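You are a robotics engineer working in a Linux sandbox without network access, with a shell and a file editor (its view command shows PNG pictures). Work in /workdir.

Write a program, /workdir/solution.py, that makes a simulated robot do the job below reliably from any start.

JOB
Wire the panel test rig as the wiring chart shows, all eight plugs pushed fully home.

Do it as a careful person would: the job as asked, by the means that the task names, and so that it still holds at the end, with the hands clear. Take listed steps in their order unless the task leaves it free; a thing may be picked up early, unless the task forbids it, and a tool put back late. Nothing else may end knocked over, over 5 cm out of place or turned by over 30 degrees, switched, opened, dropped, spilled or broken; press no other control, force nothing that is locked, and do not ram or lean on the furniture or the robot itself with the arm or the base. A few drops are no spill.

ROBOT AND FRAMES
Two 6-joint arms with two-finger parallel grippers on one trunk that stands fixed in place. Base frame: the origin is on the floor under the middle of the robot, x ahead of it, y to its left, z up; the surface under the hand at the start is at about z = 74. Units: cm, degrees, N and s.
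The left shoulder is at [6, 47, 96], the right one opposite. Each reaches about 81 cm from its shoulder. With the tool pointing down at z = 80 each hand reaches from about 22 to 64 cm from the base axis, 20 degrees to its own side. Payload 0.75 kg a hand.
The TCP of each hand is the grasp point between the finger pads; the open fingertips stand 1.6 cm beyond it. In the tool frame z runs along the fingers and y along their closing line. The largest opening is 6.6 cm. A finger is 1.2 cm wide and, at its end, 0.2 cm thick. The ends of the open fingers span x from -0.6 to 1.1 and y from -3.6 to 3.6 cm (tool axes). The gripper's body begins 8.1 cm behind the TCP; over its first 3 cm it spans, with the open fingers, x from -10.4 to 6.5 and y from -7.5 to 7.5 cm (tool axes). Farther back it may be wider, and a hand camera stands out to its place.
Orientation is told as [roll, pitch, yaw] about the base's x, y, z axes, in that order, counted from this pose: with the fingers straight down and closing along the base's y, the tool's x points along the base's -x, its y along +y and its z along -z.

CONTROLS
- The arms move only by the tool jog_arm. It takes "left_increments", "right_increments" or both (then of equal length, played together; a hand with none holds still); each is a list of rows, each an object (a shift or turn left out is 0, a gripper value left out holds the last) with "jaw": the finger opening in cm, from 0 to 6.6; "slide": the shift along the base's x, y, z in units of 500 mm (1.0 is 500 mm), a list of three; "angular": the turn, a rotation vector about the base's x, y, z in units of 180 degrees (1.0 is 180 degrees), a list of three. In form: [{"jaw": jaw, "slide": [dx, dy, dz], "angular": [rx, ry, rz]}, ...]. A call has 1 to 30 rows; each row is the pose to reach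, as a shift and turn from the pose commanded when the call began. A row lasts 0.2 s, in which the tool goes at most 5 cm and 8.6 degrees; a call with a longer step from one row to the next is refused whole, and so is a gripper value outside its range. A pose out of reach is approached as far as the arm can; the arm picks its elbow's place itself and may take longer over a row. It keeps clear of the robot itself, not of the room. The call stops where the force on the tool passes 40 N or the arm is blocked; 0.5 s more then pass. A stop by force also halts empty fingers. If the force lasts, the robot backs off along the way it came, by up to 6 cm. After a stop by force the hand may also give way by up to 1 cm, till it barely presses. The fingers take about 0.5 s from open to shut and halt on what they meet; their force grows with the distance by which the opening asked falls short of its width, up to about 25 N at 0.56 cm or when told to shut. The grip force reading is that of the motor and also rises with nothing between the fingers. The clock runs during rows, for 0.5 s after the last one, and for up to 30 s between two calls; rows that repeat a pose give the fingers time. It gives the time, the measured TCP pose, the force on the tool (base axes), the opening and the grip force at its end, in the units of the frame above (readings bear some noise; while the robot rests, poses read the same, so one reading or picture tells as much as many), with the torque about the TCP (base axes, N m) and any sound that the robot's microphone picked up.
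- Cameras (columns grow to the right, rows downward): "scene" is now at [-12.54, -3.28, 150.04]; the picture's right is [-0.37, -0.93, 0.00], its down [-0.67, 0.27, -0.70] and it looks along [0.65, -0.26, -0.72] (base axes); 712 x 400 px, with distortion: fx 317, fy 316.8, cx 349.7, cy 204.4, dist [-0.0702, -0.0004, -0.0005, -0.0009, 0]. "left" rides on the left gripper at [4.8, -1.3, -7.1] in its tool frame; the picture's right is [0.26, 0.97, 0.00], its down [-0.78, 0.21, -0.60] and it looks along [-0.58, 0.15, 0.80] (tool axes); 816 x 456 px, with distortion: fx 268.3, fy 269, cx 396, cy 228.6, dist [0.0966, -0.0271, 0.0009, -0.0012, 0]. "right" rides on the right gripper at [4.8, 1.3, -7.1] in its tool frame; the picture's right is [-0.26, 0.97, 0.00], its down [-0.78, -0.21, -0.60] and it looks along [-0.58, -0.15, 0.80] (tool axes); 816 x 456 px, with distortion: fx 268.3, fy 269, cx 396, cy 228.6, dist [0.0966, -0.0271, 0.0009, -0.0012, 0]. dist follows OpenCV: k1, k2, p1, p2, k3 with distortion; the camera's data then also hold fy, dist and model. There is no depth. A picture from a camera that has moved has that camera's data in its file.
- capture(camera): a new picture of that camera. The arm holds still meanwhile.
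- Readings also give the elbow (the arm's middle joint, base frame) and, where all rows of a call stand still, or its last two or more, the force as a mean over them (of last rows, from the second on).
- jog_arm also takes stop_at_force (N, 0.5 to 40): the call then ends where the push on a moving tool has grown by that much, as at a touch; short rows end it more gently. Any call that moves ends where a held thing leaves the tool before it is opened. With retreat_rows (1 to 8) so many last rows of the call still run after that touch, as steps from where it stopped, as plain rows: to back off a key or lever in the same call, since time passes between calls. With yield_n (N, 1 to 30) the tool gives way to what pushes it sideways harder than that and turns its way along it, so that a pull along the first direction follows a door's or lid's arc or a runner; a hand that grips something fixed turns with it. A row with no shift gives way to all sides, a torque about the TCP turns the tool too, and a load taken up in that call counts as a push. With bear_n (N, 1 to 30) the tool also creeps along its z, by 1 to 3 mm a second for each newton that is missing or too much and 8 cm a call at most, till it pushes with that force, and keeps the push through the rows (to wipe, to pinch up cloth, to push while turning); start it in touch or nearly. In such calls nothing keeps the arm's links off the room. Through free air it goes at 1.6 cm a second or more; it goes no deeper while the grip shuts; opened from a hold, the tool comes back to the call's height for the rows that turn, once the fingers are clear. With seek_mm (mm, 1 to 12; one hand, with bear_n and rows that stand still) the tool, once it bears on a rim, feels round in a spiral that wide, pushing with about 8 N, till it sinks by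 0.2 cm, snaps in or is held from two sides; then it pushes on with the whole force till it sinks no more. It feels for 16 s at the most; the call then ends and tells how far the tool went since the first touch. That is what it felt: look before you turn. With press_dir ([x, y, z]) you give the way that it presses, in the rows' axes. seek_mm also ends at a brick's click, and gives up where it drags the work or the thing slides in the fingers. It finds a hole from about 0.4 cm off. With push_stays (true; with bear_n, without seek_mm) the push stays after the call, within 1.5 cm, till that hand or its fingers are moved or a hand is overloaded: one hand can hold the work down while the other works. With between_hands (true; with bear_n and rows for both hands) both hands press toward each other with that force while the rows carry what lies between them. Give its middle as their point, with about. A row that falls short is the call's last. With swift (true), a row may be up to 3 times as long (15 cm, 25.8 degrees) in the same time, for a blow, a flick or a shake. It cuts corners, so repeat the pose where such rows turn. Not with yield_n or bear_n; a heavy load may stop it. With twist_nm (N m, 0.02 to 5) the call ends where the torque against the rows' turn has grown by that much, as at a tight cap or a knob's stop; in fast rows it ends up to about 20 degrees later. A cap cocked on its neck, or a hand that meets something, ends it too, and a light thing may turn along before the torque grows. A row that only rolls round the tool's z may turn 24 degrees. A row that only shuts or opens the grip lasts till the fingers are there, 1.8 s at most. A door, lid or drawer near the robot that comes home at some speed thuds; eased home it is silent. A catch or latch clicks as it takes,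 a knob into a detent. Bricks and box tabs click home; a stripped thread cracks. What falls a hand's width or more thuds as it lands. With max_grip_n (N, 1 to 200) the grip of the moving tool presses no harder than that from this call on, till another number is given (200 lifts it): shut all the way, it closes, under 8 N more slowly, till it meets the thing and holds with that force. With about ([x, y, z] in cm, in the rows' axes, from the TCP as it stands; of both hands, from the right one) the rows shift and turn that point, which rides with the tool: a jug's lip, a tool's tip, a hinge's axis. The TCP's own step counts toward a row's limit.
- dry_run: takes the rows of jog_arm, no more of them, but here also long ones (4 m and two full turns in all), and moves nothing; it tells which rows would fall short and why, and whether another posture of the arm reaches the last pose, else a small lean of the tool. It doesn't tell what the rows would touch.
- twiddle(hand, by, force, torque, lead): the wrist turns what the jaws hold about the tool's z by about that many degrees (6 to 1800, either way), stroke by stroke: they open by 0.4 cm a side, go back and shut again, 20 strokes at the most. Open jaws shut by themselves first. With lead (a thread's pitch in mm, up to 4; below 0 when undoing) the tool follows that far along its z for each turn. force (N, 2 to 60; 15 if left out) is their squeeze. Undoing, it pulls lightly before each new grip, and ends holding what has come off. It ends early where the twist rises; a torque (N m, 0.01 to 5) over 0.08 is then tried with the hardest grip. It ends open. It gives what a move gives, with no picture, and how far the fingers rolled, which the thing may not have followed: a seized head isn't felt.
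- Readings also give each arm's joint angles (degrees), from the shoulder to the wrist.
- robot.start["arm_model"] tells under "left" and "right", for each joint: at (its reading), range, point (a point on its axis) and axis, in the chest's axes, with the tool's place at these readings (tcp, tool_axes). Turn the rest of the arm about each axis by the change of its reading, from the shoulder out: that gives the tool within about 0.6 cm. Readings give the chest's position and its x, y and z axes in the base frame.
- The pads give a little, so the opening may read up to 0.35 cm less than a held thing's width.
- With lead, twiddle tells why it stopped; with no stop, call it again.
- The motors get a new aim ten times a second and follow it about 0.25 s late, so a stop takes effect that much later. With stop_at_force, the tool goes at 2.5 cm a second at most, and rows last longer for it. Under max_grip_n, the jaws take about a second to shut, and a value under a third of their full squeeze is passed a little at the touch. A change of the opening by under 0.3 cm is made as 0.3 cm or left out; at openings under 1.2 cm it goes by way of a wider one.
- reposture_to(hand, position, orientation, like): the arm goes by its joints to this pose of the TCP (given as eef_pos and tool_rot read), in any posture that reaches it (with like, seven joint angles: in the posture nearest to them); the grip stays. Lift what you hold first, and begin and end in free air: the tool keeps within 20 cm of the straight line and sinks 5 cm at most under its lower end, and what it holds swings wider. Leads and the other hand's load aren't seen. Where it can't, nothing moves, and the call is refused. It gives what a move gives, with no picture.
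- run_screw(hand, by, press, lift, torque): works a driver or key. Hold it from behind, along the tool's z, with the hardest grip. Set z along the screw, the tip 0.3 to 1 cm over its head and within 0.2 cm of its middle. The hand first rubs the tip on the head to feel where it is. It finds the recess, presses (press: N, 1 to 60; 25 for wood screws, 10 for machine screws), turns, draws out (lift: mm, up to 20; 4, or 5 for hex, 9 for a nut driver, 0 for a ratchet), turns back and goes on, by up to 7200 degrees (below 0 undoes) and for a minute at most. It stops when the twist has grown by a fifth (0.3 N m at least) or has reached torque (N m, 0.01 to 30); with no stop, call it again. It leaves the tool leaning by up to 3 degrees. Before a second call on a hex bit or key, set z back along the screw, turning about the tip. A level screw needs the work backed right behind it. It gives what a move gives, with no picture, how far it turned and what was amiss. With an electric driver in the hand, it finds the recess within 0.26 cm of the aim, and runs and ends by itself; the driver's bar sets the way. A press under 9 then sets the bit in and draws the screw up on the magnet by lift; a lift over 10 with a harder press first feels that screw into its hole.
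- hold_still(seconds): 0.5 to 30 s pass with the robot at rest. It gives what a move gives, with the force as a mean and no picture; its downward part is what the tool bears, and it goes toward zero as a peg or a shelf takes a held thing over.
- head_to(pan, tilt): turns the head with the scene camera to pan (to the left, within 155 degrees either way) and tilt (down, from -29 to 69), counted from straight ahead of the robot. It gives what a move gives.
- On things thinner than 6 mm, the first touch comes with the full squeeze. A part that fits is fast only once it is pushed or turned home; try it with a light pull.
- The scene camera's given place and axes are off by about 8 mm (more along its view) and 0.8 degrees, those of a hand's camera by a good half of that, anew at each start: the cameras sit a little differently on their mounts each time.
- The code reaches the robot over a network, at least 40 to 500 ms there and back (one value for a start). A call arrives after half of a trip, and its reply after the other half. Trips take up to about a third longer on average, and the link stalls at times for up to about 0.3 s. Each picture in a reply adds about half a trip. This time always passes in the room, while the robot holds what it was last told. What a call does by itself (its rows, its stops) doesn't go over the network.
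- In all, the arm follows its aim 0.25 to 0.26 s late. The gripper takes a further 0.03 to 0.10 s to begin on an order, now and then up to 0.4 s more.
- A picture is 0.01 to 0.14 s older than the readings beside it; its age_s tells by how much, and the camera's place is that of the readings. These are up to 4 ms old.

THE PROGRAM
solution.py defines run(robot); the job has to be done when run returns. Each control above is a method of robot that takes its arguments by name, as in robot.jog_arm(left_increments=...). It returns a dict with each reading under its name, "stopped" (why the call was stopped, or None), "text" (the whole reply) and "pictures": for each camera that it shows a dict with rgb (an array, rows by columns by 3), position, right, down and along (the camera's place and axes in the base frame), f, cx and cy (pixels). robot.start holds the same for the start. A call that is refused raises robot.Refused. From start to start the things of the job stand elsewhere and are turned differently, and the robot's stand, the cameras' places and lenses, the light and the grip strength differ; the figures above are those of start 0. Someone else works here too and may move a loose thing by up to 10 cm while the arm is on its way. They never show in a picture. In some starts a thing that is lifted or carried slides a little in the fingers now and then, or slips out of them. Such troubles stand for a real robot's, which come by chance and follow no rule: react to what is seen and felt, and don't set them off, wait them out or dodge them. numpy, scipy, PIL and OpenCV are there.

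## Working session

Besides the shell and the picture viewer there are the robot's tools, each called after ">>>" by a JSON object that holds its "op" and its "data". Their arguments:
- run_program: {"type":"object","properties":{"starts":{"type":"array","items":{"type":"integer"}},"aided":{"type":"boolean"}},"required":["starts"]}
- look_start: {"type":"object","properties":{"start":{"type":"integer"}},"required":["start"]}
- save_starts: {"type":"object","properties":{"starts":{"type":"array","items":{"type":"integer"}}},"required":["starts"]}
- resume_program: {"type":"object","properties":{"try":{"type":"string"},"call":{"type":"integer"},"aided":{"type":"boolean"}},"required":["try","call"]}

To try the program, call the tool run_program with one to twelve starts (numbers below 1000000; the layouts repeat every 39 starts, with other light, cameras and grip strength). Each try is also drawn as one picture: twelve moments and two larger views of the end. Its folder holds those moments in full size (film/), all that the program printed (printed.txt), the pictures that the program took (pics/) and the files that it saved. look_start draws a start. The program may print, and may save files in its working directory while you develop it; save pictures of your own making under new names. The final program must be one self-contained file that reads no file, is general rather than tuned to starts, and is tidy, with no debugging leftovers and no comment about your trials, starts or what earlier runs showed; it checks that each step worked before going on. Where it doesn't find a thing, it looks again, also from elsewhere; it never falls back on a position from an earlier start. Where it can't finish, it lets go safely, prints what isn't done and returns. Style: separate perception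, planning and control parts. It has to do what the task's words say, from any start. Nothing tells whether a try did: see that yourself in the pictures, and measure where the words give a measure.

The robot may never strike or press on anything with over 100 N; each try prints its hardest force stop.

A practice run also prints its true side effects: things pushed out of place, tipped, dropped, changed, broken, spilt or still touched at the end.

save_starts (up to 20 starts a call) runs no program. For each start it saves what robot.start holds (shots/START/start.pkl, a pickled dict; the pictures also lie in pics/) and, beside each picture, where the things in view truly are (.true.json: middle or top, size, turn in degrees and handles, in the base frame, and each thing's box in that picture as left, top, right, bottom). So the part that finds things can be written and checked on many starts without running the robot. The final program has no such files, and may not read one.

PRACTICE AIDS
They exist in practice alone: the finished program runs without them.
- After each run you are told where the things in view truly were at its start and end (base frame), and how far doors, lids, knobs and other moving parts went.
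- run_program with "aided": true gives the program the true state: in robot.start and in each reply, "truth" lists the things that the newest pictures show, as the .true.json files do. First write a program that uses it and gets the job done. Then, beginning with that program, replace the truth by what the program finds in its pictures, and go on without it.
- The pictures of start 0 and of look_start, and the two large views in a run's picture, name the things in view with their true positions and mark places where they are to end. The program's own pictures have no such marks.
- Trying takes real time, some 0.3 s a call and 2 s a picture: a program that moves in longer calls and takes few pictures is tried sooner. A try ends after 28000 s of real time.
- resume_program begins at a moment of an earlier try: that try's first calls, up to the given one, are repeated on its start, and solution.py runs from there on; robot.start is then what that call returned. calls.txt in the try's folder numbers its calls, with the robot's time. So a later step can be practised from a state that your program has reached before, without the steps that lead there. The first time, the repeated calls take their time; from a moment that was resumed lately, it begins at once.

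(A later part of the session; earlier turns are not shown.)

```bash
cd /workdir && cat dev/src/10_head.py dev/src/20_model.py dev/src/50_hand.py
```

```text
"""Wires the panel test rig: four leads, eight plugs, each pushed home.

Lengths are in cm.  All work is planned in the rig's frame: the origin is on the board, in
the plane of the four box fronts and in the middle of the rig; x points into the boxes, y to
the left, z up.  A plug's frame has its origin at the front of the body, x along the tip.
"""
import itertools
from collections import Counter, namedtuple
from contextlib import contextmanager
from functools import partial

import cv2
import numpy as np
from scipy.spatial.transform import Rotation


# ======================================================================================
# Geometry
# ======================================================================================

def turn(vector):
    """The rotation matrix of a rotation vector in radians."""
    return cv2.Rodrigues(np.asarray(vector, float))[0]


def frame(rotation=np.eye(3), place=(0, 0, 0)):
    pose = np.eye(4)
    pose[:3, :3], pose[:3, 3] = rotation, place
    return pose


def posed(place=(0, 0, 0), roll=0.0, pitch=0.0, yaw=0.0):
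    """A pose from a place and turns about the fixed x, y and z axes, in degrees."""
    return frame(Rotation.from_euler("xyz", [roll, pitch, yaw], degrees=True).as_matrix(), place)


def inverse(pose):
    return frame(pose[:3, :3].T, -pose[:3, :3].T @ pose[:3, 3])


def carried(pose, points):
    return np.asarray(points) @ pose[:3, :3].T + pose[:3, 3]


def shifted(pose, shift):
    return frame(pose[:3, :3], pose[:3, 3] + shift)


def nudged(pose, step):
    """The pose turned about its own origin by step[:3] and shifted by step[3:]."""
    return frame(turn(step[:3]) @ pose[:3, :3], pose[:3, 3] + step[3:])


def offset(pose, origin):
    """The step that nudges origin onto pose."""
    spin = Rotation.from_matrix(pose[:3, :3] @ origin[:3, :3].T).as_rotvec()
    return np.r_[spin, pose[:3, 3] - origin[:3, 3]]


def apart(pose, other):
    return np.linalg.norm(pose[:3, 3] - other[:3, 3])


def hinge(axis, point, angle):
    rotation = turn(axis * angle)
    return frame(rotation, point - rotation @ point)


def heading(pose):
    """Where the pose's x axis points, in degrees about z."""
    return np.degrees(np.arctan2(pose[1, 0], pose[0, 0]))


def spread(degrees, lengths):
    """The covariance of a pose step from its standard deviations."""
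    return np.diag(np.r_[np.radians(degrees) * np.ones(3), np.asarray(lengths) * np.ones(3)] ** 2)


def disc(size):
    return cv2.getStructuringElement(cv2.MORPH_ELLIPSE, (int(size) | 1,) * 2)


def blurred(image, sigma):
    return cv2.GaussianBlur(image, (0, 0), sigma)


def sampled(image, pixels, border=0.0):
    """The image's values at an array of pixel places (rows by columns by 2)."""
    return cv2.remap(image, pixels.astype(np.float32), None, cv2.INTER_LINEAR, borderValue=border)


# ======================================================================================
# The equipment
# ======================================================================================

# Body width and height; the tip's length, width and height; whether the tip is round; the mix of
# red, green and blue in which the plug stands out most; whether the tip stands out in it as well.
Kind = namedtuple("Kind", "width height tip round mix pale")
KINDS = {
    "red": Kind(1.3, 1.3, (1.0, 0.55, 0.55), True, (1.0, -0.6, -0.4), False),
    "yellow": Kind(1.2, 1.2, (1.4, 0.35, 0.35), True, (0.5, 0.5, -1.0), False),
    "blue": Kind(2.6, 1.2, (0.9, 1.7, 0.48), False, (-0.3, -0.7, 1.0), False),
    "white": Kind(1.6, 1.2, (0.9, 0.9, 0.75), False, (1.3, 0.0, -0.95), True),
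}
BODY_LENGTH, BODY_ROUNDING = 2.8, 0.3
SLEEVE_LENGTH, SLEEVE_RADII = 1.0, (0.37, 0.255)
MIDDLE = posed((-BODY_LENGTH / 2, 0, 0))

# The wiring chart: the two sockets that each lead joins, with their y, the left one first.
CHART = {
    "red": (("supply OUT", 27.5), ("tester DC IN", 9.0)),
    "yellow": (("keypad OUT", 17.5), ("tester KEYS", 3.8)),
    "blue": (("tester SIGNAL", -1.8), ("panel SIGNAL", -18.0)),
    "white": (("tester LAMP", -7.2), ("panel LAMP", -25.0)),
}
SOCKET_HEIGHT = 3.2
SOCKET_SIZES = {"red": (0.66, 0.66), "yellow": (0.44, 0.44), "blue": (1.9, 0.6), "white": (1.04, 0.84)}
BOX_HEIGHT = 7.6

# The print on the box fronts: text, y of its middle, z of its foot, height of its letters.
LABELS = (
    ("12 V SUPPLY", 27.5, 6.41, 0.69), ("OUT", 27.5, 4.45, 0.943),
    ("KEYPAD", 17.5, 5.89, 0.816), ("OUT", 17.5, 4.44, 0.943),
    ("PANEL TESTER", 1.0, 6.47, 0.572), ("DC IN", 8.98, 4.45, 0.943), ("KEYS", 3.8, 4.45, 0.943),
    ("SIGNAL", -1.8, 4.565, 0.708), ("LAMP", -7.2, 4.445, 0.943),
    ("TEST PANEL", -21.49, 5.955, 0.698), ("SIGNAL", -18.0, 4.555, 0.708), ("LAMP", -25.0, 4.435, 0.943),
)

# Its bold sans-serif letters, 50 units high: the advance, then the outlines.
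FONT = {
    " ": (20.2,),
    "1": (40.4, "17,50 5,42 5,35 17,42 17,8 5,8 5,1 37,1 37,8 26,8 26,50"),
    "2": (40.4, "10,49 5,44 4,38 12,37 16,43 23,43 27,37 23,30 6,14 3,7 3,1 37,1 37,8 14,8 17,14 33,28 36,38 "
                "33,47 25,51 16,51"),
    "A": (52.5, "19,50 1,1 11,1 15,14 35,14 39,1 49,1 31,50", "25,43 32,21 18,21"),
    "C": (52.5, "21,51 11,48 5,40 2,28 3,15 8,7 15,2 26,0 34,1 42,5 49,14 41,17 34,9 27,8 20,9 15,14 12,21 12,33 "
                "17,40 24,43 33,43 40,35 48,38 44,45 38,49 31,51"),
    "D": (52.5, "4,50 4,1 29,1 40,6 45,13 48,21 48,32 44,41 39,46 30,50",
          "14,43 25,43 34,38 38,27 35,14 27,8 14,8"),
    "E": (48.5, "4,50 4,1 45,1 45,9 14,9 14,22 41,22 41,30 14,30 14,43 43,43 43,50"),
    "G": (56.5, "15,49 7,44 2,33 2,20 6,9 14,3 24,0 37,1 51,7 51,27 29,27 29,19 42,19 42,12 27,7 17,11 12,26 "
                "17,40 28,44 35,42 41,36 50,39 43,47 35,51 25,51"),
    "I": (20.2, "4,50 4,1 14,1 14,50"),
    "K": (52.5, "49,50 37,50 14,28 14,50 4,50 4,1 14,1 14,19 20,24 39,1 51,1 27,30"),
    "L": (44.4, "4,50 4,1 41,1 41,9 14,9 14,50"),
    "M": (60.5, "4,50 4,1 13,1 13,40 25,1 33,1 45,40 45,1 54,1 54,50 41,50 29,13 18,50"),
    "N": (52.5, "4,50 4,1 13,1 13,39 34,1 47,1 47,50 38,50 38,12 16,50"),
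    "O": (56.5, "17,50 8,45 4,36 2,25 4,14 10,5 19,1 30,0 39,2 46,7 51,16 53,27 50,38 44,46 37,50 27,51",
          "23,43 33,43 41,36 42,21 36,9 22,8 14,16 12,30 16,39"),
    "P": (48.5, "4,50 4,1 14,1 14,18 33,19 41,24 45,34 42,45 31,50", "14,43 29,43 35,38 34,30 29,26 14,26"),
    "R": (52.5, "3,50 3,1 13,1 13,21 26,20 38,1 49,1 36,22 44,28 47,36 43,46 34,50",
          "13,43 31,43 36,39 36,33 32,28 13,28"),
    "S": (48.5, "14,50 8,48 4,43 4,32 11,25 31,20 35,15 32,9 25,8 16,9 11,15 1,13 7,4 14,1 26,0 35,2 42,7 45,16 "
                "42,23 36,28 16,32 13,38 19,44 28,43 33,38 43,39 38,48 30,51"),
    "T": (44.4, "0,50 0,43 16,43 16,1 26,1 26,43 42,43 42,50"),
    "U": (52.5, "47,50 37,50 37,16 33,9 26,8 18,9 14,15 14,50 4,50 4,14 10,4 18,1 29,0 37,2 44,7 47,16"),
    "V": (48.5, "0,50 18,1 29,1 47,50 36,50 23,9 10,50"),
    "Y": (48.5, "45,50 34,50 23,29 11,50 0,50 18,21 18,1 28,1 28,21"),
}
KERNING = {"PA": -5.4, "LY": -6.7, "L ": -1.3}

# One finger in the tool frame, with y counted outward from half the opening: the corners of
# its wedge (the first three are its tip), and the round knuckle above it.
WEDGE = np.array([[-0.2, 0, 1.56], [0.776, 0, 1.585], [0.754, 0.166, 1.662],
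                  [-2.576, 0.67, -5.04], [2.631, 0.574, -4.498], [1.86, 2.527, -3.686]])
KNUCKLE = np.array([[1.66 + 1.03 * np.cos(a), y, -4.94 + 1.03 * np.sin(a)]
                    for a in np.linspace(0, 2 * np.pi, 12, endpoint=False) for y in (2.1, 2.7)]
                   + [[x, y, -7.0] for x in (-2.6, 2.0) for y in (0.8, 2.7)])
FINGERTIP = np.array([0.29, 0.0, 1.6])
FINGERS_DOWN = frame(np.diag([-1.0, 1.0, -1.0]))
WIDE_OPEN = 6.6
SIDES = {"left": 1, "right": -1}
WRIST = 20.0                        # behind the TCP
PLATE_FRONT = 18.0                  # of the plate that the arms stand on, in the base frame


def nominal_mount(side):
    """The hand camera in the tool frame, as drawn."""
    sign = SIDES[side]
    along = np.array([-0.577, 0.153 * sign, 0.802])
    right = np.array([0.256 * sign, 0.967, 0.0])
    left_vectors, _, right_vectors = np.linalg.svd(np.stack([right, np.cross(along, right), along], 1))
    return frame(left_vectors @ right_vectors, [4.8, -1.3 * sign, -7.1])


def both_fingers(points, gap):
    return [(points + [0, gap / 2, 0]) * [1, sign, 1] for sign in (1, -1)]


HAND = np.concatenate(both_fingers(np.r_[WEDGE, (WEDGE[:3] + WEDGE[3:]) / 2, KNUCKLE], 3.0)
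                      + [list(itertools.product((-10.4, 6.5), (-7.5, 7.5), (-8.1, -11.1)))])
HAND_BACK = np.array([[3, -5.5, -8], [3, 5.5, -8], [3, 0, -15.5]])


def plug_parts(colour):
    """Point clouds whose convex hulls are a plug's body, cable sleeve and tip."""
    kind = KINDS[colour]
    count = np.arange(400) + 0.5
    rise, spin = 1 - count / 200, count * 2.39996
    ball = np.c_[np.sqrt(1 - rise ** 2) * np.cos(spin), np.sqrt(1 - rise ** 2) * np.sin(spin), rise]
    core = np.array([BODY_LENGTH, kind.width, kind.height]) / 2 - BODY_ROUNDING - 0.01
    body = np.sign(ball) * core + ball * BODY_ROUNDING - [BODY_LENGTH / 2, 0, 0]
    angles = np.linspace(0, 2 * np.pi, 32, endpoint=False)
    ring = np.c_[0 * angles, np.cos(angles), np.sin(angles)]
    sleeve = np.r_[ring * SLEEVE_RADII[0] - [BODY_LENGTH, 0, 0],
                   ring * SLEEVE_RADII[1] - [BODY_LENGTH + SLEEVE_LENGTH, 0, 0]]
    tip = np.array(list(itertools.product((0, 1), (-0.5, 0.5), (-0.5, 0.5)))) * kind.tip
    return body, sleeve, tip


PARTS = {colour: plug_parts(colour) for colour in KINDS}


def solids_of(plugs):
    return [carried(pose, part) for colour, pose in plugs for part in PARTS[colour]]


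def lying(colour, x, y, yaw=0.0):
    """The pose of a plug that lies flat on the board."""
    return posed((x, y, KINDS[colour].height / 2), yaw=yaw)


def seated(y):
    """The pose of a plug that is home in the socket at y."""
    return posed((0, y, SOCKET_HEIGHT))


# ======================================================================================
# Control
# ======================================================================================

class Setback(Exception):
    """A step has not gone as planned; the job goes on from a new look at the board."""


class RigMoved(Setback):
    """The box fronts are not where they were."""


class Hand:
    """Moves one hand in the rig's frame and takes its pictures."""

    PLAY = np.radians([0.9, 2.4, 1.5, 0.8, 0.8, 0.8])  # enough of a turn to free each joint from its friction
    STIFFNESS = np.array([80, 90, 150, 60, 130, 20])   # of the joints, in N m per radian
    PUSH_STEP, HARDEST_PUSH = 2.5, 31.0                # N

    def __init__(self, robot, side, readings, calibration, fronts):
        self.robot, self.side, self.readings = robot, side, readings
        self.calibration, self.fronts = calibration, fronts
        self.arm = calibration.arms[side]
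        self.last_look = self.tool
        self.held = None  # the pose of the plug between the fingers, in their frame

    def read(self, name):
        return np.array(self.readings[f"{self.side}_{name}"], float)

    @property
    def tool(self):
        return posed(self.read("eef_pos"), *self.read("tool_rot")) @ FINGERS_DOWN

    @property
    def joints(self):
        return np.radians(self.read("joint angles"))[self.arm.used]

    @property
    def gap(self):
        return float(self.read("finger_gap"))

    @property
    def mount(self):
        return self.calibration.mounts[self.side]

    @property
    def fingers(self):
        return self.calibration.fingers(self.side, self.tool, self.joints)

    def jog(self, steps, jaw=None, **options):
        """Plays pose steps (base axes, each counted from the start of the call)."""
        rows = [{"angular": (step[:3] / np.pi).tolist(), "slide": (step[3:] / 50).tolist()} for step in steps]
        if jaw is not None:
            rows[0]["jaw"] = jaw
        try:
            reply = self.robot.jog_arm(**{f"{self.side}_increments": rows}, **options)
        except self.robot.Refused as refusal:
            raise Setback(f"a move was refused: {refusal}") from refusal
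        self.readings.update(reply)
        return reply

    def follow(self, tools, jaw=None, pace=3.0):
        """Goes through tool poses (as they are to read) at so many cm a row, easing in and out."""
        corners = np.array([np.zeros(6)] + [offset(tool, self.tool) for tool in tools])
        legs = np.diff(corners, axis=0)
        lengths = np.maximum(np.linalg.norm(legs[:, 3:], axis=1) / pace, np.linalg.norm(legs[:, :3], axis=1) / 0.11)
        way = np.r_[0, np.cumsum(lengths + 1e-6)]
        shares = np.linspace(0, 1, int(np.ceil(way[-1] * 1.25 + 2)))[1:]
        shares = np.r_[shares - 0.25 * np.sin(2 * np.pi * shares) / (2 * np.pi), 1]
        steps = np.stack([np.interp(shares * way[-1], way, column) for column in corners.T], 1)
        done = np.eye(4)
        for begin in range(0, len(steps), 30):
            part = [nudged(np.eye(4), step) for step in steps[begin:begin + 30]]
            stopped = self.jog([offset(pose, done) for pose in part], jaw)["stopped"]
            if stopped:
                raise Setback(stopped)
            done = part[-1]

    def reading_for(self, fingers):
        tool, margin = self.calibration.reading_for(self.side, fingers, self.joints)
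        if margin < 0:
            raise Setback(f"a pose is out of the {self.side} hand's reach")
        return tool

    def move(self, *targets, **options):
        """Takes the fingers through true poses in the rig's frame."""
        self.follow([self.reading_for(target) for target in targets], **options)

    def settle(self, target, **options):
        """Comes to a pose, and again where friction has held a joint back."""
        for _ in range(4):
            self.move(target, **options)
            if apart(self.fingers, target) < 0.5:
                break

    def run_up(self, target):
        """Backs off and comes to a pose along x, so that friction holds each joint the same way every time."""
        tool = self.reading_for(target)
        joints, _ = self.arm.solve(tool, self.joints)
        back, _ = self.arm.solve(shifted(tool, -2.0 * self.calibration.rig[:3, 0]), joints)
        sweep = np.sign(joints - back) * np.maximum(np.abs(joints - back), self.PLAY)
        self.follow([self.arm.chain(joints - sweep)[0], tool], pace=1.0)

    def grip(self, jaw):
        self.jog([np.zeros(6)] * 2, jaw)

    def spring(self, force):
        """The step of the command with which the soft joints push toward the boxes with this force."""
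        _, axes, points = self.arm.chain(self.joints)
        slopes = np.c_[axes, np.cross(axes, self.tool[:3, 3] - points)].T
        return slopes @ (slopes[3:].T @ self.calibration.rig[:3, 0] * force / 100 / self.STIFFNESS)

    def press(self, home, tip):
        """Pushes a plug straight in, ever harder, and eases off again.

        Tells whether it was heard to snap in, and how far short of home the fingers stay.
        Home is where the fingers then are; tip is how far short of that they stay if the plug misses its socket.
        """
        aim, along = self.reading_for(home), self.calibration.rig[:3, 0]
        load, gained, snapped = 0.0, 0.0, False
        miss = offset(aim, self.tool)
        while not snapped and load < self.HARDEST_PUSH:
            short, push = miss[3:] @ along, -self.read("force") @ along
            at_mouth = short > tip - 0.25
            if short < -0.15 or push > self.HARDEST_PUSH or (at_mouth and load > 12):
                break
            steering = np.r_[0.5 * miss[:3], gained * along + 1.5 * at_mouth * (miss[3:] - short * along)]
            step = self.spring(self.PUSH_STEP) + steering
            reply = self.jog([step / 2, step, step])
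            snapped, load, miss = "snap" in str(reply.get("heard")), load + self.PUSH_STEP, offset(aim, self.tool)
            gained = np.clip(short - miss[3:] @ along, 0, 0.3)
            if reply["stopped"]:
                load = 0.0
                break
        self.jog([-self.spring(load) * share for share in (0.35, 0.7, 1, 1)])
        self.calibration.doubt_rig(0.1 + max(-miss[3:] @ along, 0))
        return snapped, miss[3:] @ along

    def bear_down(self, force):
        """Presses straight down, and stays so till the hand is moved again."""
        self.jog([np.zeros(6)] * 12, bear_n=force, press_dir=[0, 0, -1], push_stays=True)

    def draw_back(self, distance):
        """Goes straight away from the boxes; each joint first takes up its play."""
        here = self.arm.chain(self.joints)[0]
        way = self.arm.solve(shifted(here, -distance * self.calibration.rig[:3, 0]), self.joints)[0] - self.joints
        begin = self.joints + 0.7 * self.PLAY * np.sign(way)
        self.jog([offset(self.arm.chain(begin + share * way)[0], here) for share in np.linspace(0, 1, 6)])

    def picture(self):
        """A picture, posed by the arm's readings."""
        view = View(self.robot.capture(camera=self.side)["pictures"][self.side], self.gap)
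        view.mask_fingers(self.mount)
        view.pose = self.fingers @ self.mount
        return view

    def look(self, plugs):
        """A picture whose pose is refined by the box fronts; plugs are those that may hide them."""
        view = self.picture()
        for slide, enough in ((0, 0.8), (1.0, 0.6)):
            self.calibration.doubt_rig(slide)
            likeness, ink = self.locate(view, self.tool, self.joints, plugs)
            if likeness > enough or ink < 2:
                return view
        raise RigMoved("the rig is not where it was")

    def locate(self, view, tool, joints, plugs):
        """Matches a view with the box fronts and learns from it; gives the likeness and the ink seen."""
        self.calibration.age(self.side, apart(tool, self.last_look))
        self.last_look = tool
        expected, _, doubt = self.calibration.expect(self.side, tool, joints)
        camera, covariance, likeness, ink, view.located = self.fronts.match(view, expected, doubt, solids_of(plugs))
        view.pose = camera if view.located else expected
        if view.located:
            self.calibration.learn(self.side, tool, joints, camera, covariance)
        return likeness, ink
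```

```bash
cd /workdir && cat dev/src/55_job.py
```

```text
class Job:
    """Looks, plans one move, carries it out and checks it, till every socket holds its plug."""

    CARRY = 7.0               # the height above the board of a plug on its way
    HOME = 0.2                # the widest gap between a plug and its box that counts as home
    HOLDING_FORCE = 22.0      # N, with which the free hand presses the rig down
    MOST_MOVES, MOST_SETBACKS = 18, 8  # for one lead

    def __init__(self, robot):
        readings, fronts = dict(robot.start), Fronts()
        self.search_about = posed((50, -12, 75))  # the bench before the robot
        self.stances = itertools.cycle(((35, 93, -20), (37, 89, -28), (40, 95, -20)))  # x, z and pitch for the search
        self.calibration = Calibration({side: Arm(robot.start, side) for side in SIDES}, self.search_about)
        self.hands = {side: Hand(robot, side, readings, self.calibration, fronts) for side in SIDES}
        self.planner = Planner(self.calibration)
        self.rig_known = self.rig_slides = False
        self.last_survey = Survey()
        self.plugged = {}   # by colour and end: the move that filled the socket, with the plug as it sits there
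        self.unheard = set()  # those sockets whose plugs went in without a snap and need another push
        self.checked = set()  # those that were looked at after the last move
        self.moves, self.setbacks = Counter(), Counter()

    @property
    def in_sockets(self):
        return [(move.colour, move.plug) for move in self.plugged.values()]

    def open_ends(self, colour):
        return [end for end in (0, 1) if (colour, end) not in self.plugged]

    def is_home(self, colour, end):
        socket = colour, end
        return socket in self.plugged and socket not in self.unheard and -self.plugged[socket].plug[0, 3] < self.HOME

    # ---- Looking ---------------------------------------------------------------------

    def find_rig(self):
        """Locates the rig, and measures each camera's seat and each arm's errors against it."""
        self.calibration.start_over(self.search_about)
        x, z, pitch = next(self.stances)
        self.hands["left"].follow([posed((36, 24, 98), pitch=-20) @ FINGERS_DOWN], jaw=WIDE_OPEN)
        for side, places, yaw in (("right", (-10, -24), 0), ("left", (7, 17), -15)):
            hand, views = self.hands[side], []
            for y in places:
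                hand.follow([posed((x, y, z), pitch=pitch, yaw=yaw) @ FINGERS_DOWN], jaw=WIDE_OPEN)
                views.append((hand.picture(), hand.tool, hand.joints))
            self.calibration.mounts[side], _ = fit_mount([view for view, _, _ in views], side)
            for view, tool, joints in views + views[:1]:
                if not view.located:
                    view.mask_fingers(hand.mount)
                    hand.locate(view, tool, joints, self.in_sockets)
            if not any(view.located for view, _, _ in views):
                raise RigMoved(f"the {side} camera does not find the rig")
            self.park(hand)
        self.rig_known, self.search_about = True, self.calibration.rig

    def park(self, hand, x=-20.0, aside=20.0):
        """Takes a hand up to its own side, from where it overlooks the board."""
        y = SIDES[hand.side] * aside - self.calibration.rig[1, 3]
        target = posed((x, y, 31), pitch=-7, yaw=-8 * SIDES[hand.side]) @ FINGERS_DOWN
        if apart(target, hand.fingers) > 2:
            hand.move(target, jaw=WIDE_OPEN)

    def survey(self, colours):
        """Looks over the board till the loose plugs of these colours are all found."""
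        survey = self.last_survey = Survey()
        for x, aside in ((-20, 20), (-14, 12), (-27, 16), (-18, 32)):
            for hand in self.hands.values():
                self.park(hand, x, aside)
                survey.add(BoardMap(hand.look(self.in_sockets), self.in_sockets))
                self.park(hand)
            if all(len(survey.loose(colour)) >= len(self.open_ends(colour)) for colour in colours):
                break
        return survey

    def look_at_held(self, hand, move):
        """Looks at the socket and at how the plug now sits between the fingers."""
        view = hand.look(self.in_sockets + [(move.colour, hand.fingers @ hand.held)])
        pose, quality = fit_held(view, hand.mount, move.colour, hand.held)
        hand.held = pose if quality > 0.5 else hand.held
        slip = offset(grip_pose(move.lean) @ hand.held @ MIDDLE, MIDDLE)
        if quality < 0.5 or np.linalg.norm(slip[:3]) > np.radians(18) or np.linalg.norm(slip[3:]) > 0.95:
            raise Setback(f"the {move.colour} plug has slid in the fingers")

    def inspect(self, move):
        """Looks at a plug in its socket and notes how it sits, or that it has come out."""
        hand, socket = self.hands[move.side], (move.colour, move.end)
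        self.checked.add(socket)
        for away in ((-2.5, 0, 7), (-5, 0, 9)):
            hand.move(shifted(move.goal @ grip_pose(move.lean), away))
            view = hand.look(self.in_sockets)
            pose, quality = fit_plugged(view, move.colour, move.goal)
            if view.located and quality > 0.7 and pose[0, 3] < self.HOME:
                self.plugged[socket] = move._replace(plug=pose)
                return
        self.park(hand)
        if len(self.survey([]).loose(move.colour)) > len(self.open_ends(move.colour)):
            del self.plugged[socket]

    # ---- One move --------------------------------------------------------------------

    def take(self, hand, move):
        """Looks closely at a plug and picks it off the board."""
        hand.move(move.plug @ hover_pose(move.lean), jaw=WIDE_OPEN)
        board = BoardMap(hand.look(self.in_sockets), self.in_sockets)
        plug = board.plug_near(move.colour, (move.plug @ MIDDLE)[:3, 3])
        if not plug:
            raise Setback(f"the {move.colour} plug is not where it was")
        self.grasp(hand, move._replace(plug=lying(move.colour, *plug.pose[:2, 3], heading(plug.pose))))

    def grasp(self, hand, move):
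        target = move.plug @ grip_pose(move.lean)
        for height, pace in ((2.0, 2.0), (0.6, 1.0)):
            hand.move(shifted(target, [0, 0, height]), jaw=KINDS[move.colour].width + 2.0, pace=pace)
        hand.settle(target, pace=0.6)
        hand.grip(0)
        self.check_grip(hand, move.colour)
        hand.held = between_fingers(inverse(hand.fingers) @ move.plug)

    @staticmethod
    def check_grip(hand, colour):
        if not -0.3 < hand.gap - KINDS[colour].width < 0.1:
            raise Setback(f"the fingers do not hold the {colour} plug")

    def carry(self, hand, colour, goal):
        """Lifts the plug over the other leads and brings it down to a goal."""
        start = hand.fingers @ hand.held
        way = [shifted(pose, [0, 0, self.CARRY - pose[2, 3]]) for pose in (start, goal)]
        hand.move(*(pose @ inverse(hand.held) for pose in (shifted(start, [0, 0, 3]), *way, goal)), pace=2.5)
        self.check_grip(hand, colour)

    def lay_down(self, hand, colour, goal):
        self.carry(hand, colour, shifted(goal, [0, 0, 1.5]))
        hand.move(shifted(goal, [0, 0, 0.1]) @ inverse(hand.held), pace=0.7)
        self.let_go(hand, KINDS[colour].width + 2.0)

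    @staticmethod
    def let_go(hand, jaw):
        hand.grip(jaw)
        hand.move(shifted(hand.fingers, [-0.7, 0, 3]), shifted(hand.fingers, [-2.5, 0, 7]), pace=2.0)

    @contextmanager
    def holding_rig(self, move):
        """Once the rig has given way to a push, the free hand presses it down while a plug goes in."""
        hand = next(hand for side, hand in self.hands.items() if side != move.side)
        spot = self.planner.foothold(hand.side, move.goal, self.last_survey) if self.rig_slides else None
        try:
            if spot is not None:
                hand.move(shifted(spot, [0, 0, 10]), shifted(spot, [0, 0, 2]), jaw=0)
                hand.move(shifted(spot, [0, 0, 0.5]), pace=0.7)
                hand.bear_down(self.HOLDING_FORCE)
            yield
        finally:
            if spot is not None:
                self.clear(hand)

    def push_home(self, hand, move, tip):
        """Presses a held plug toward its seat; notes it as plugged, and tells so, if the fingers got there."""
        snapped, short = hand.press(move.goal @ inverse(hand.held), tip)
        socket = move.colour, move.end
        self.unheard.discard(socket)
        self.rig_slides |= short < -0.25 or (short < -0.1 and not snapped)
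        if snapped or short < 0.1:
            if not snapped and socket not in self.plugged:
                self.unheard.add(socket)
            self.plugged[socket] = move._replace(plug=shifted(move.goal, [0 if snapped else -0.4, 0, 0]))
        return snapped or short < 0.1

    def plug_in(self, hand, move):
        """Lines a held plug up with its socket and pushes it in, if need be more than once."""
        tip = KINDS[move.colour].tip[0]

        def short_by(distance):
            return shifted(move.goal, [-distance, 0, 0]) @ inverse(hand.held)

        with self.holding_rig(move):
            for _ in range(4):
                hand.run_up(short_by(tip + 1.2))
                self.look_at_held(hand, move)
                hand.run_up(short_by(tip + 0.7))
                for distance in (0.35, 0.1, -0.2):
                    hand.move(short_by(tip + distance), pace=0.2)
                if self.push_home(hand, move, tip):
                    return self.let_go(hand, KINDS[move.colour].width + 1.5)
                hand.draw_back(2.0)
                self.check_grip(hand, move.colour)
        raise Setback(f"the {move.colour} plug does not go into {CHART[move.colour][move.end][0]}")

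    def carry_out(self, move):
        """Takes a loose plug to its goal; after a setback it is put back where it lay."""
        hand = self.hands[move.side]
        self.take(hand, move)
        try:
            if move.end is None:
                self.lay_down(hand, move.colour, move.goal)
            else:
                self.carry(hand, move.colour, shifted(move.goal, [-KINDS[move.colour].tip[0] - 3, 0, 0]))
                self.plug_in(hand, move)
        except Setback:
            if abs(hand.gap - KINDS[move.colour].width) < 0.3 and (move.colour, move.end) not in self.plugged:
                hand.draw_back(2.0)
                self.lay_down(hand, move.colour, move.plug)
            raise

    def push_again(self, move):
        """Takes hold of a plug that stands out of its socket and pushes it home."""
        hand, self.rig_slides = self.hands[move.side], True
        self.survey([])
        with self.holding_rig(move):
            hand.move(shifted(move.plug @ grip_pose(move.lean), [-2.5, 0, 7]), jaw=WIDE_OPEN)
            hand.look(self.in_sockets)
            self.grasp(hand, move)
            self.push_home(hand, move, KINDS[move.colour].tip[0] + 1)
            self.let_go(hand, KINDS[move.colour].width + 1.5)

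    # ---- The whole -------------------------------------------------------------------

    def next_move(self, colour, ends):
        survey, open_ends = self.survey([colour]), self.open_ends(colour)
        plugs = dict(zip(open_ends, survey.loose(colour, len(open_ends))))
        if len(plugs) < len(open_ends):
            raise Setback(f"a {colour} plug is not to be seen")
        move = self.planner.next_move(colour, [plugs.get(0), plugs.get(1)], ends, survey)
        if move is None:
            raise Setback(f"the {colour} lead cannot be reached")
        return move

    def advance(self, colour, ends):
        """Makes one move toward having these ends of a lead home."""
        self.moves[colour] += 1
        self.checked.clear()
        half_in = [end for end in ends if (colour, end) in self.plugged and not self.is_home(colour, end)]
        move = self.plugged[colour, half_in[0]] if half_in else self.next_move(colour, ends)
        try:
            (self.push_again if half_in else self.carry_out)(move)
        except Setback:
            self.planner.avoid(move)
            raise
        if move.end is not None:
            self.inspect(move)
        self.park(self.hands[move.side])

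    def clear(self, hand):
        """Takes an empty hand up and away from the rig."""
        rise = max(14 - hand.fingers[2, 3], 0)
        hand.follow([shifted(hand.tool, [-0.3 * rise, 0, rise])], pace=2.0)
        self.park(hand)

    def withdraw(self):
        """Opens the fingers and takes both hands clear of the rig."""
        for hand in self.hands.values():
            try:
                hand.grip(min(hand.gap + 1.5, WIDE_OPEN))
                self.clear(hand)
            except Setback as reason:
                print(f"While clearing the {hand.side} hand: {reason}.")

    def wire(self):
        stages = None
        while sum(self.setbacks.values()) < 3 * self.MOST_SETBACKS:
            colour = None
            try:
                if not self.rig_known:
                    self.find_rig()
                stages = stages or work_order(self.survey(CHART))
                due = [(colour, ends) for colour, ends in stages if not all(self.is_home(colour, end) for end in ends)
                       and self.moves[colour] < self.MOST_MOVES and self.setbacks[colour] < self.MOST_SETBACKS]
                unchecked = [move for socket, move in self.plugged.items() if socket not in self.checked]
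                if due:
                    colour, ends = due[0]
                    self.advance(colour, ends)
                elif unchecked:
                    self.inspect(move := unchecked[0])
                    self.park(self.hands[move.side])
                else:
                    break
            except Setback as reason:
                print(f"Setback: {reason}.")
                self.setbacks[colour] += 1
                self.rig_known &= not isinstance(reason, RigMoved)
                self.withdraw()


def run(robot):
    job = Job(robot)
    job.wire()
    missing = [f"{colour} plug in {name}" for colour, ends in CHART.items() for end, (name, _) in enumerate(ends)
               if not job.is_home(colour, end)]
    print("Not done: " + ", ".join(missing) + "." if missing else "All eight plugs are home.")
```

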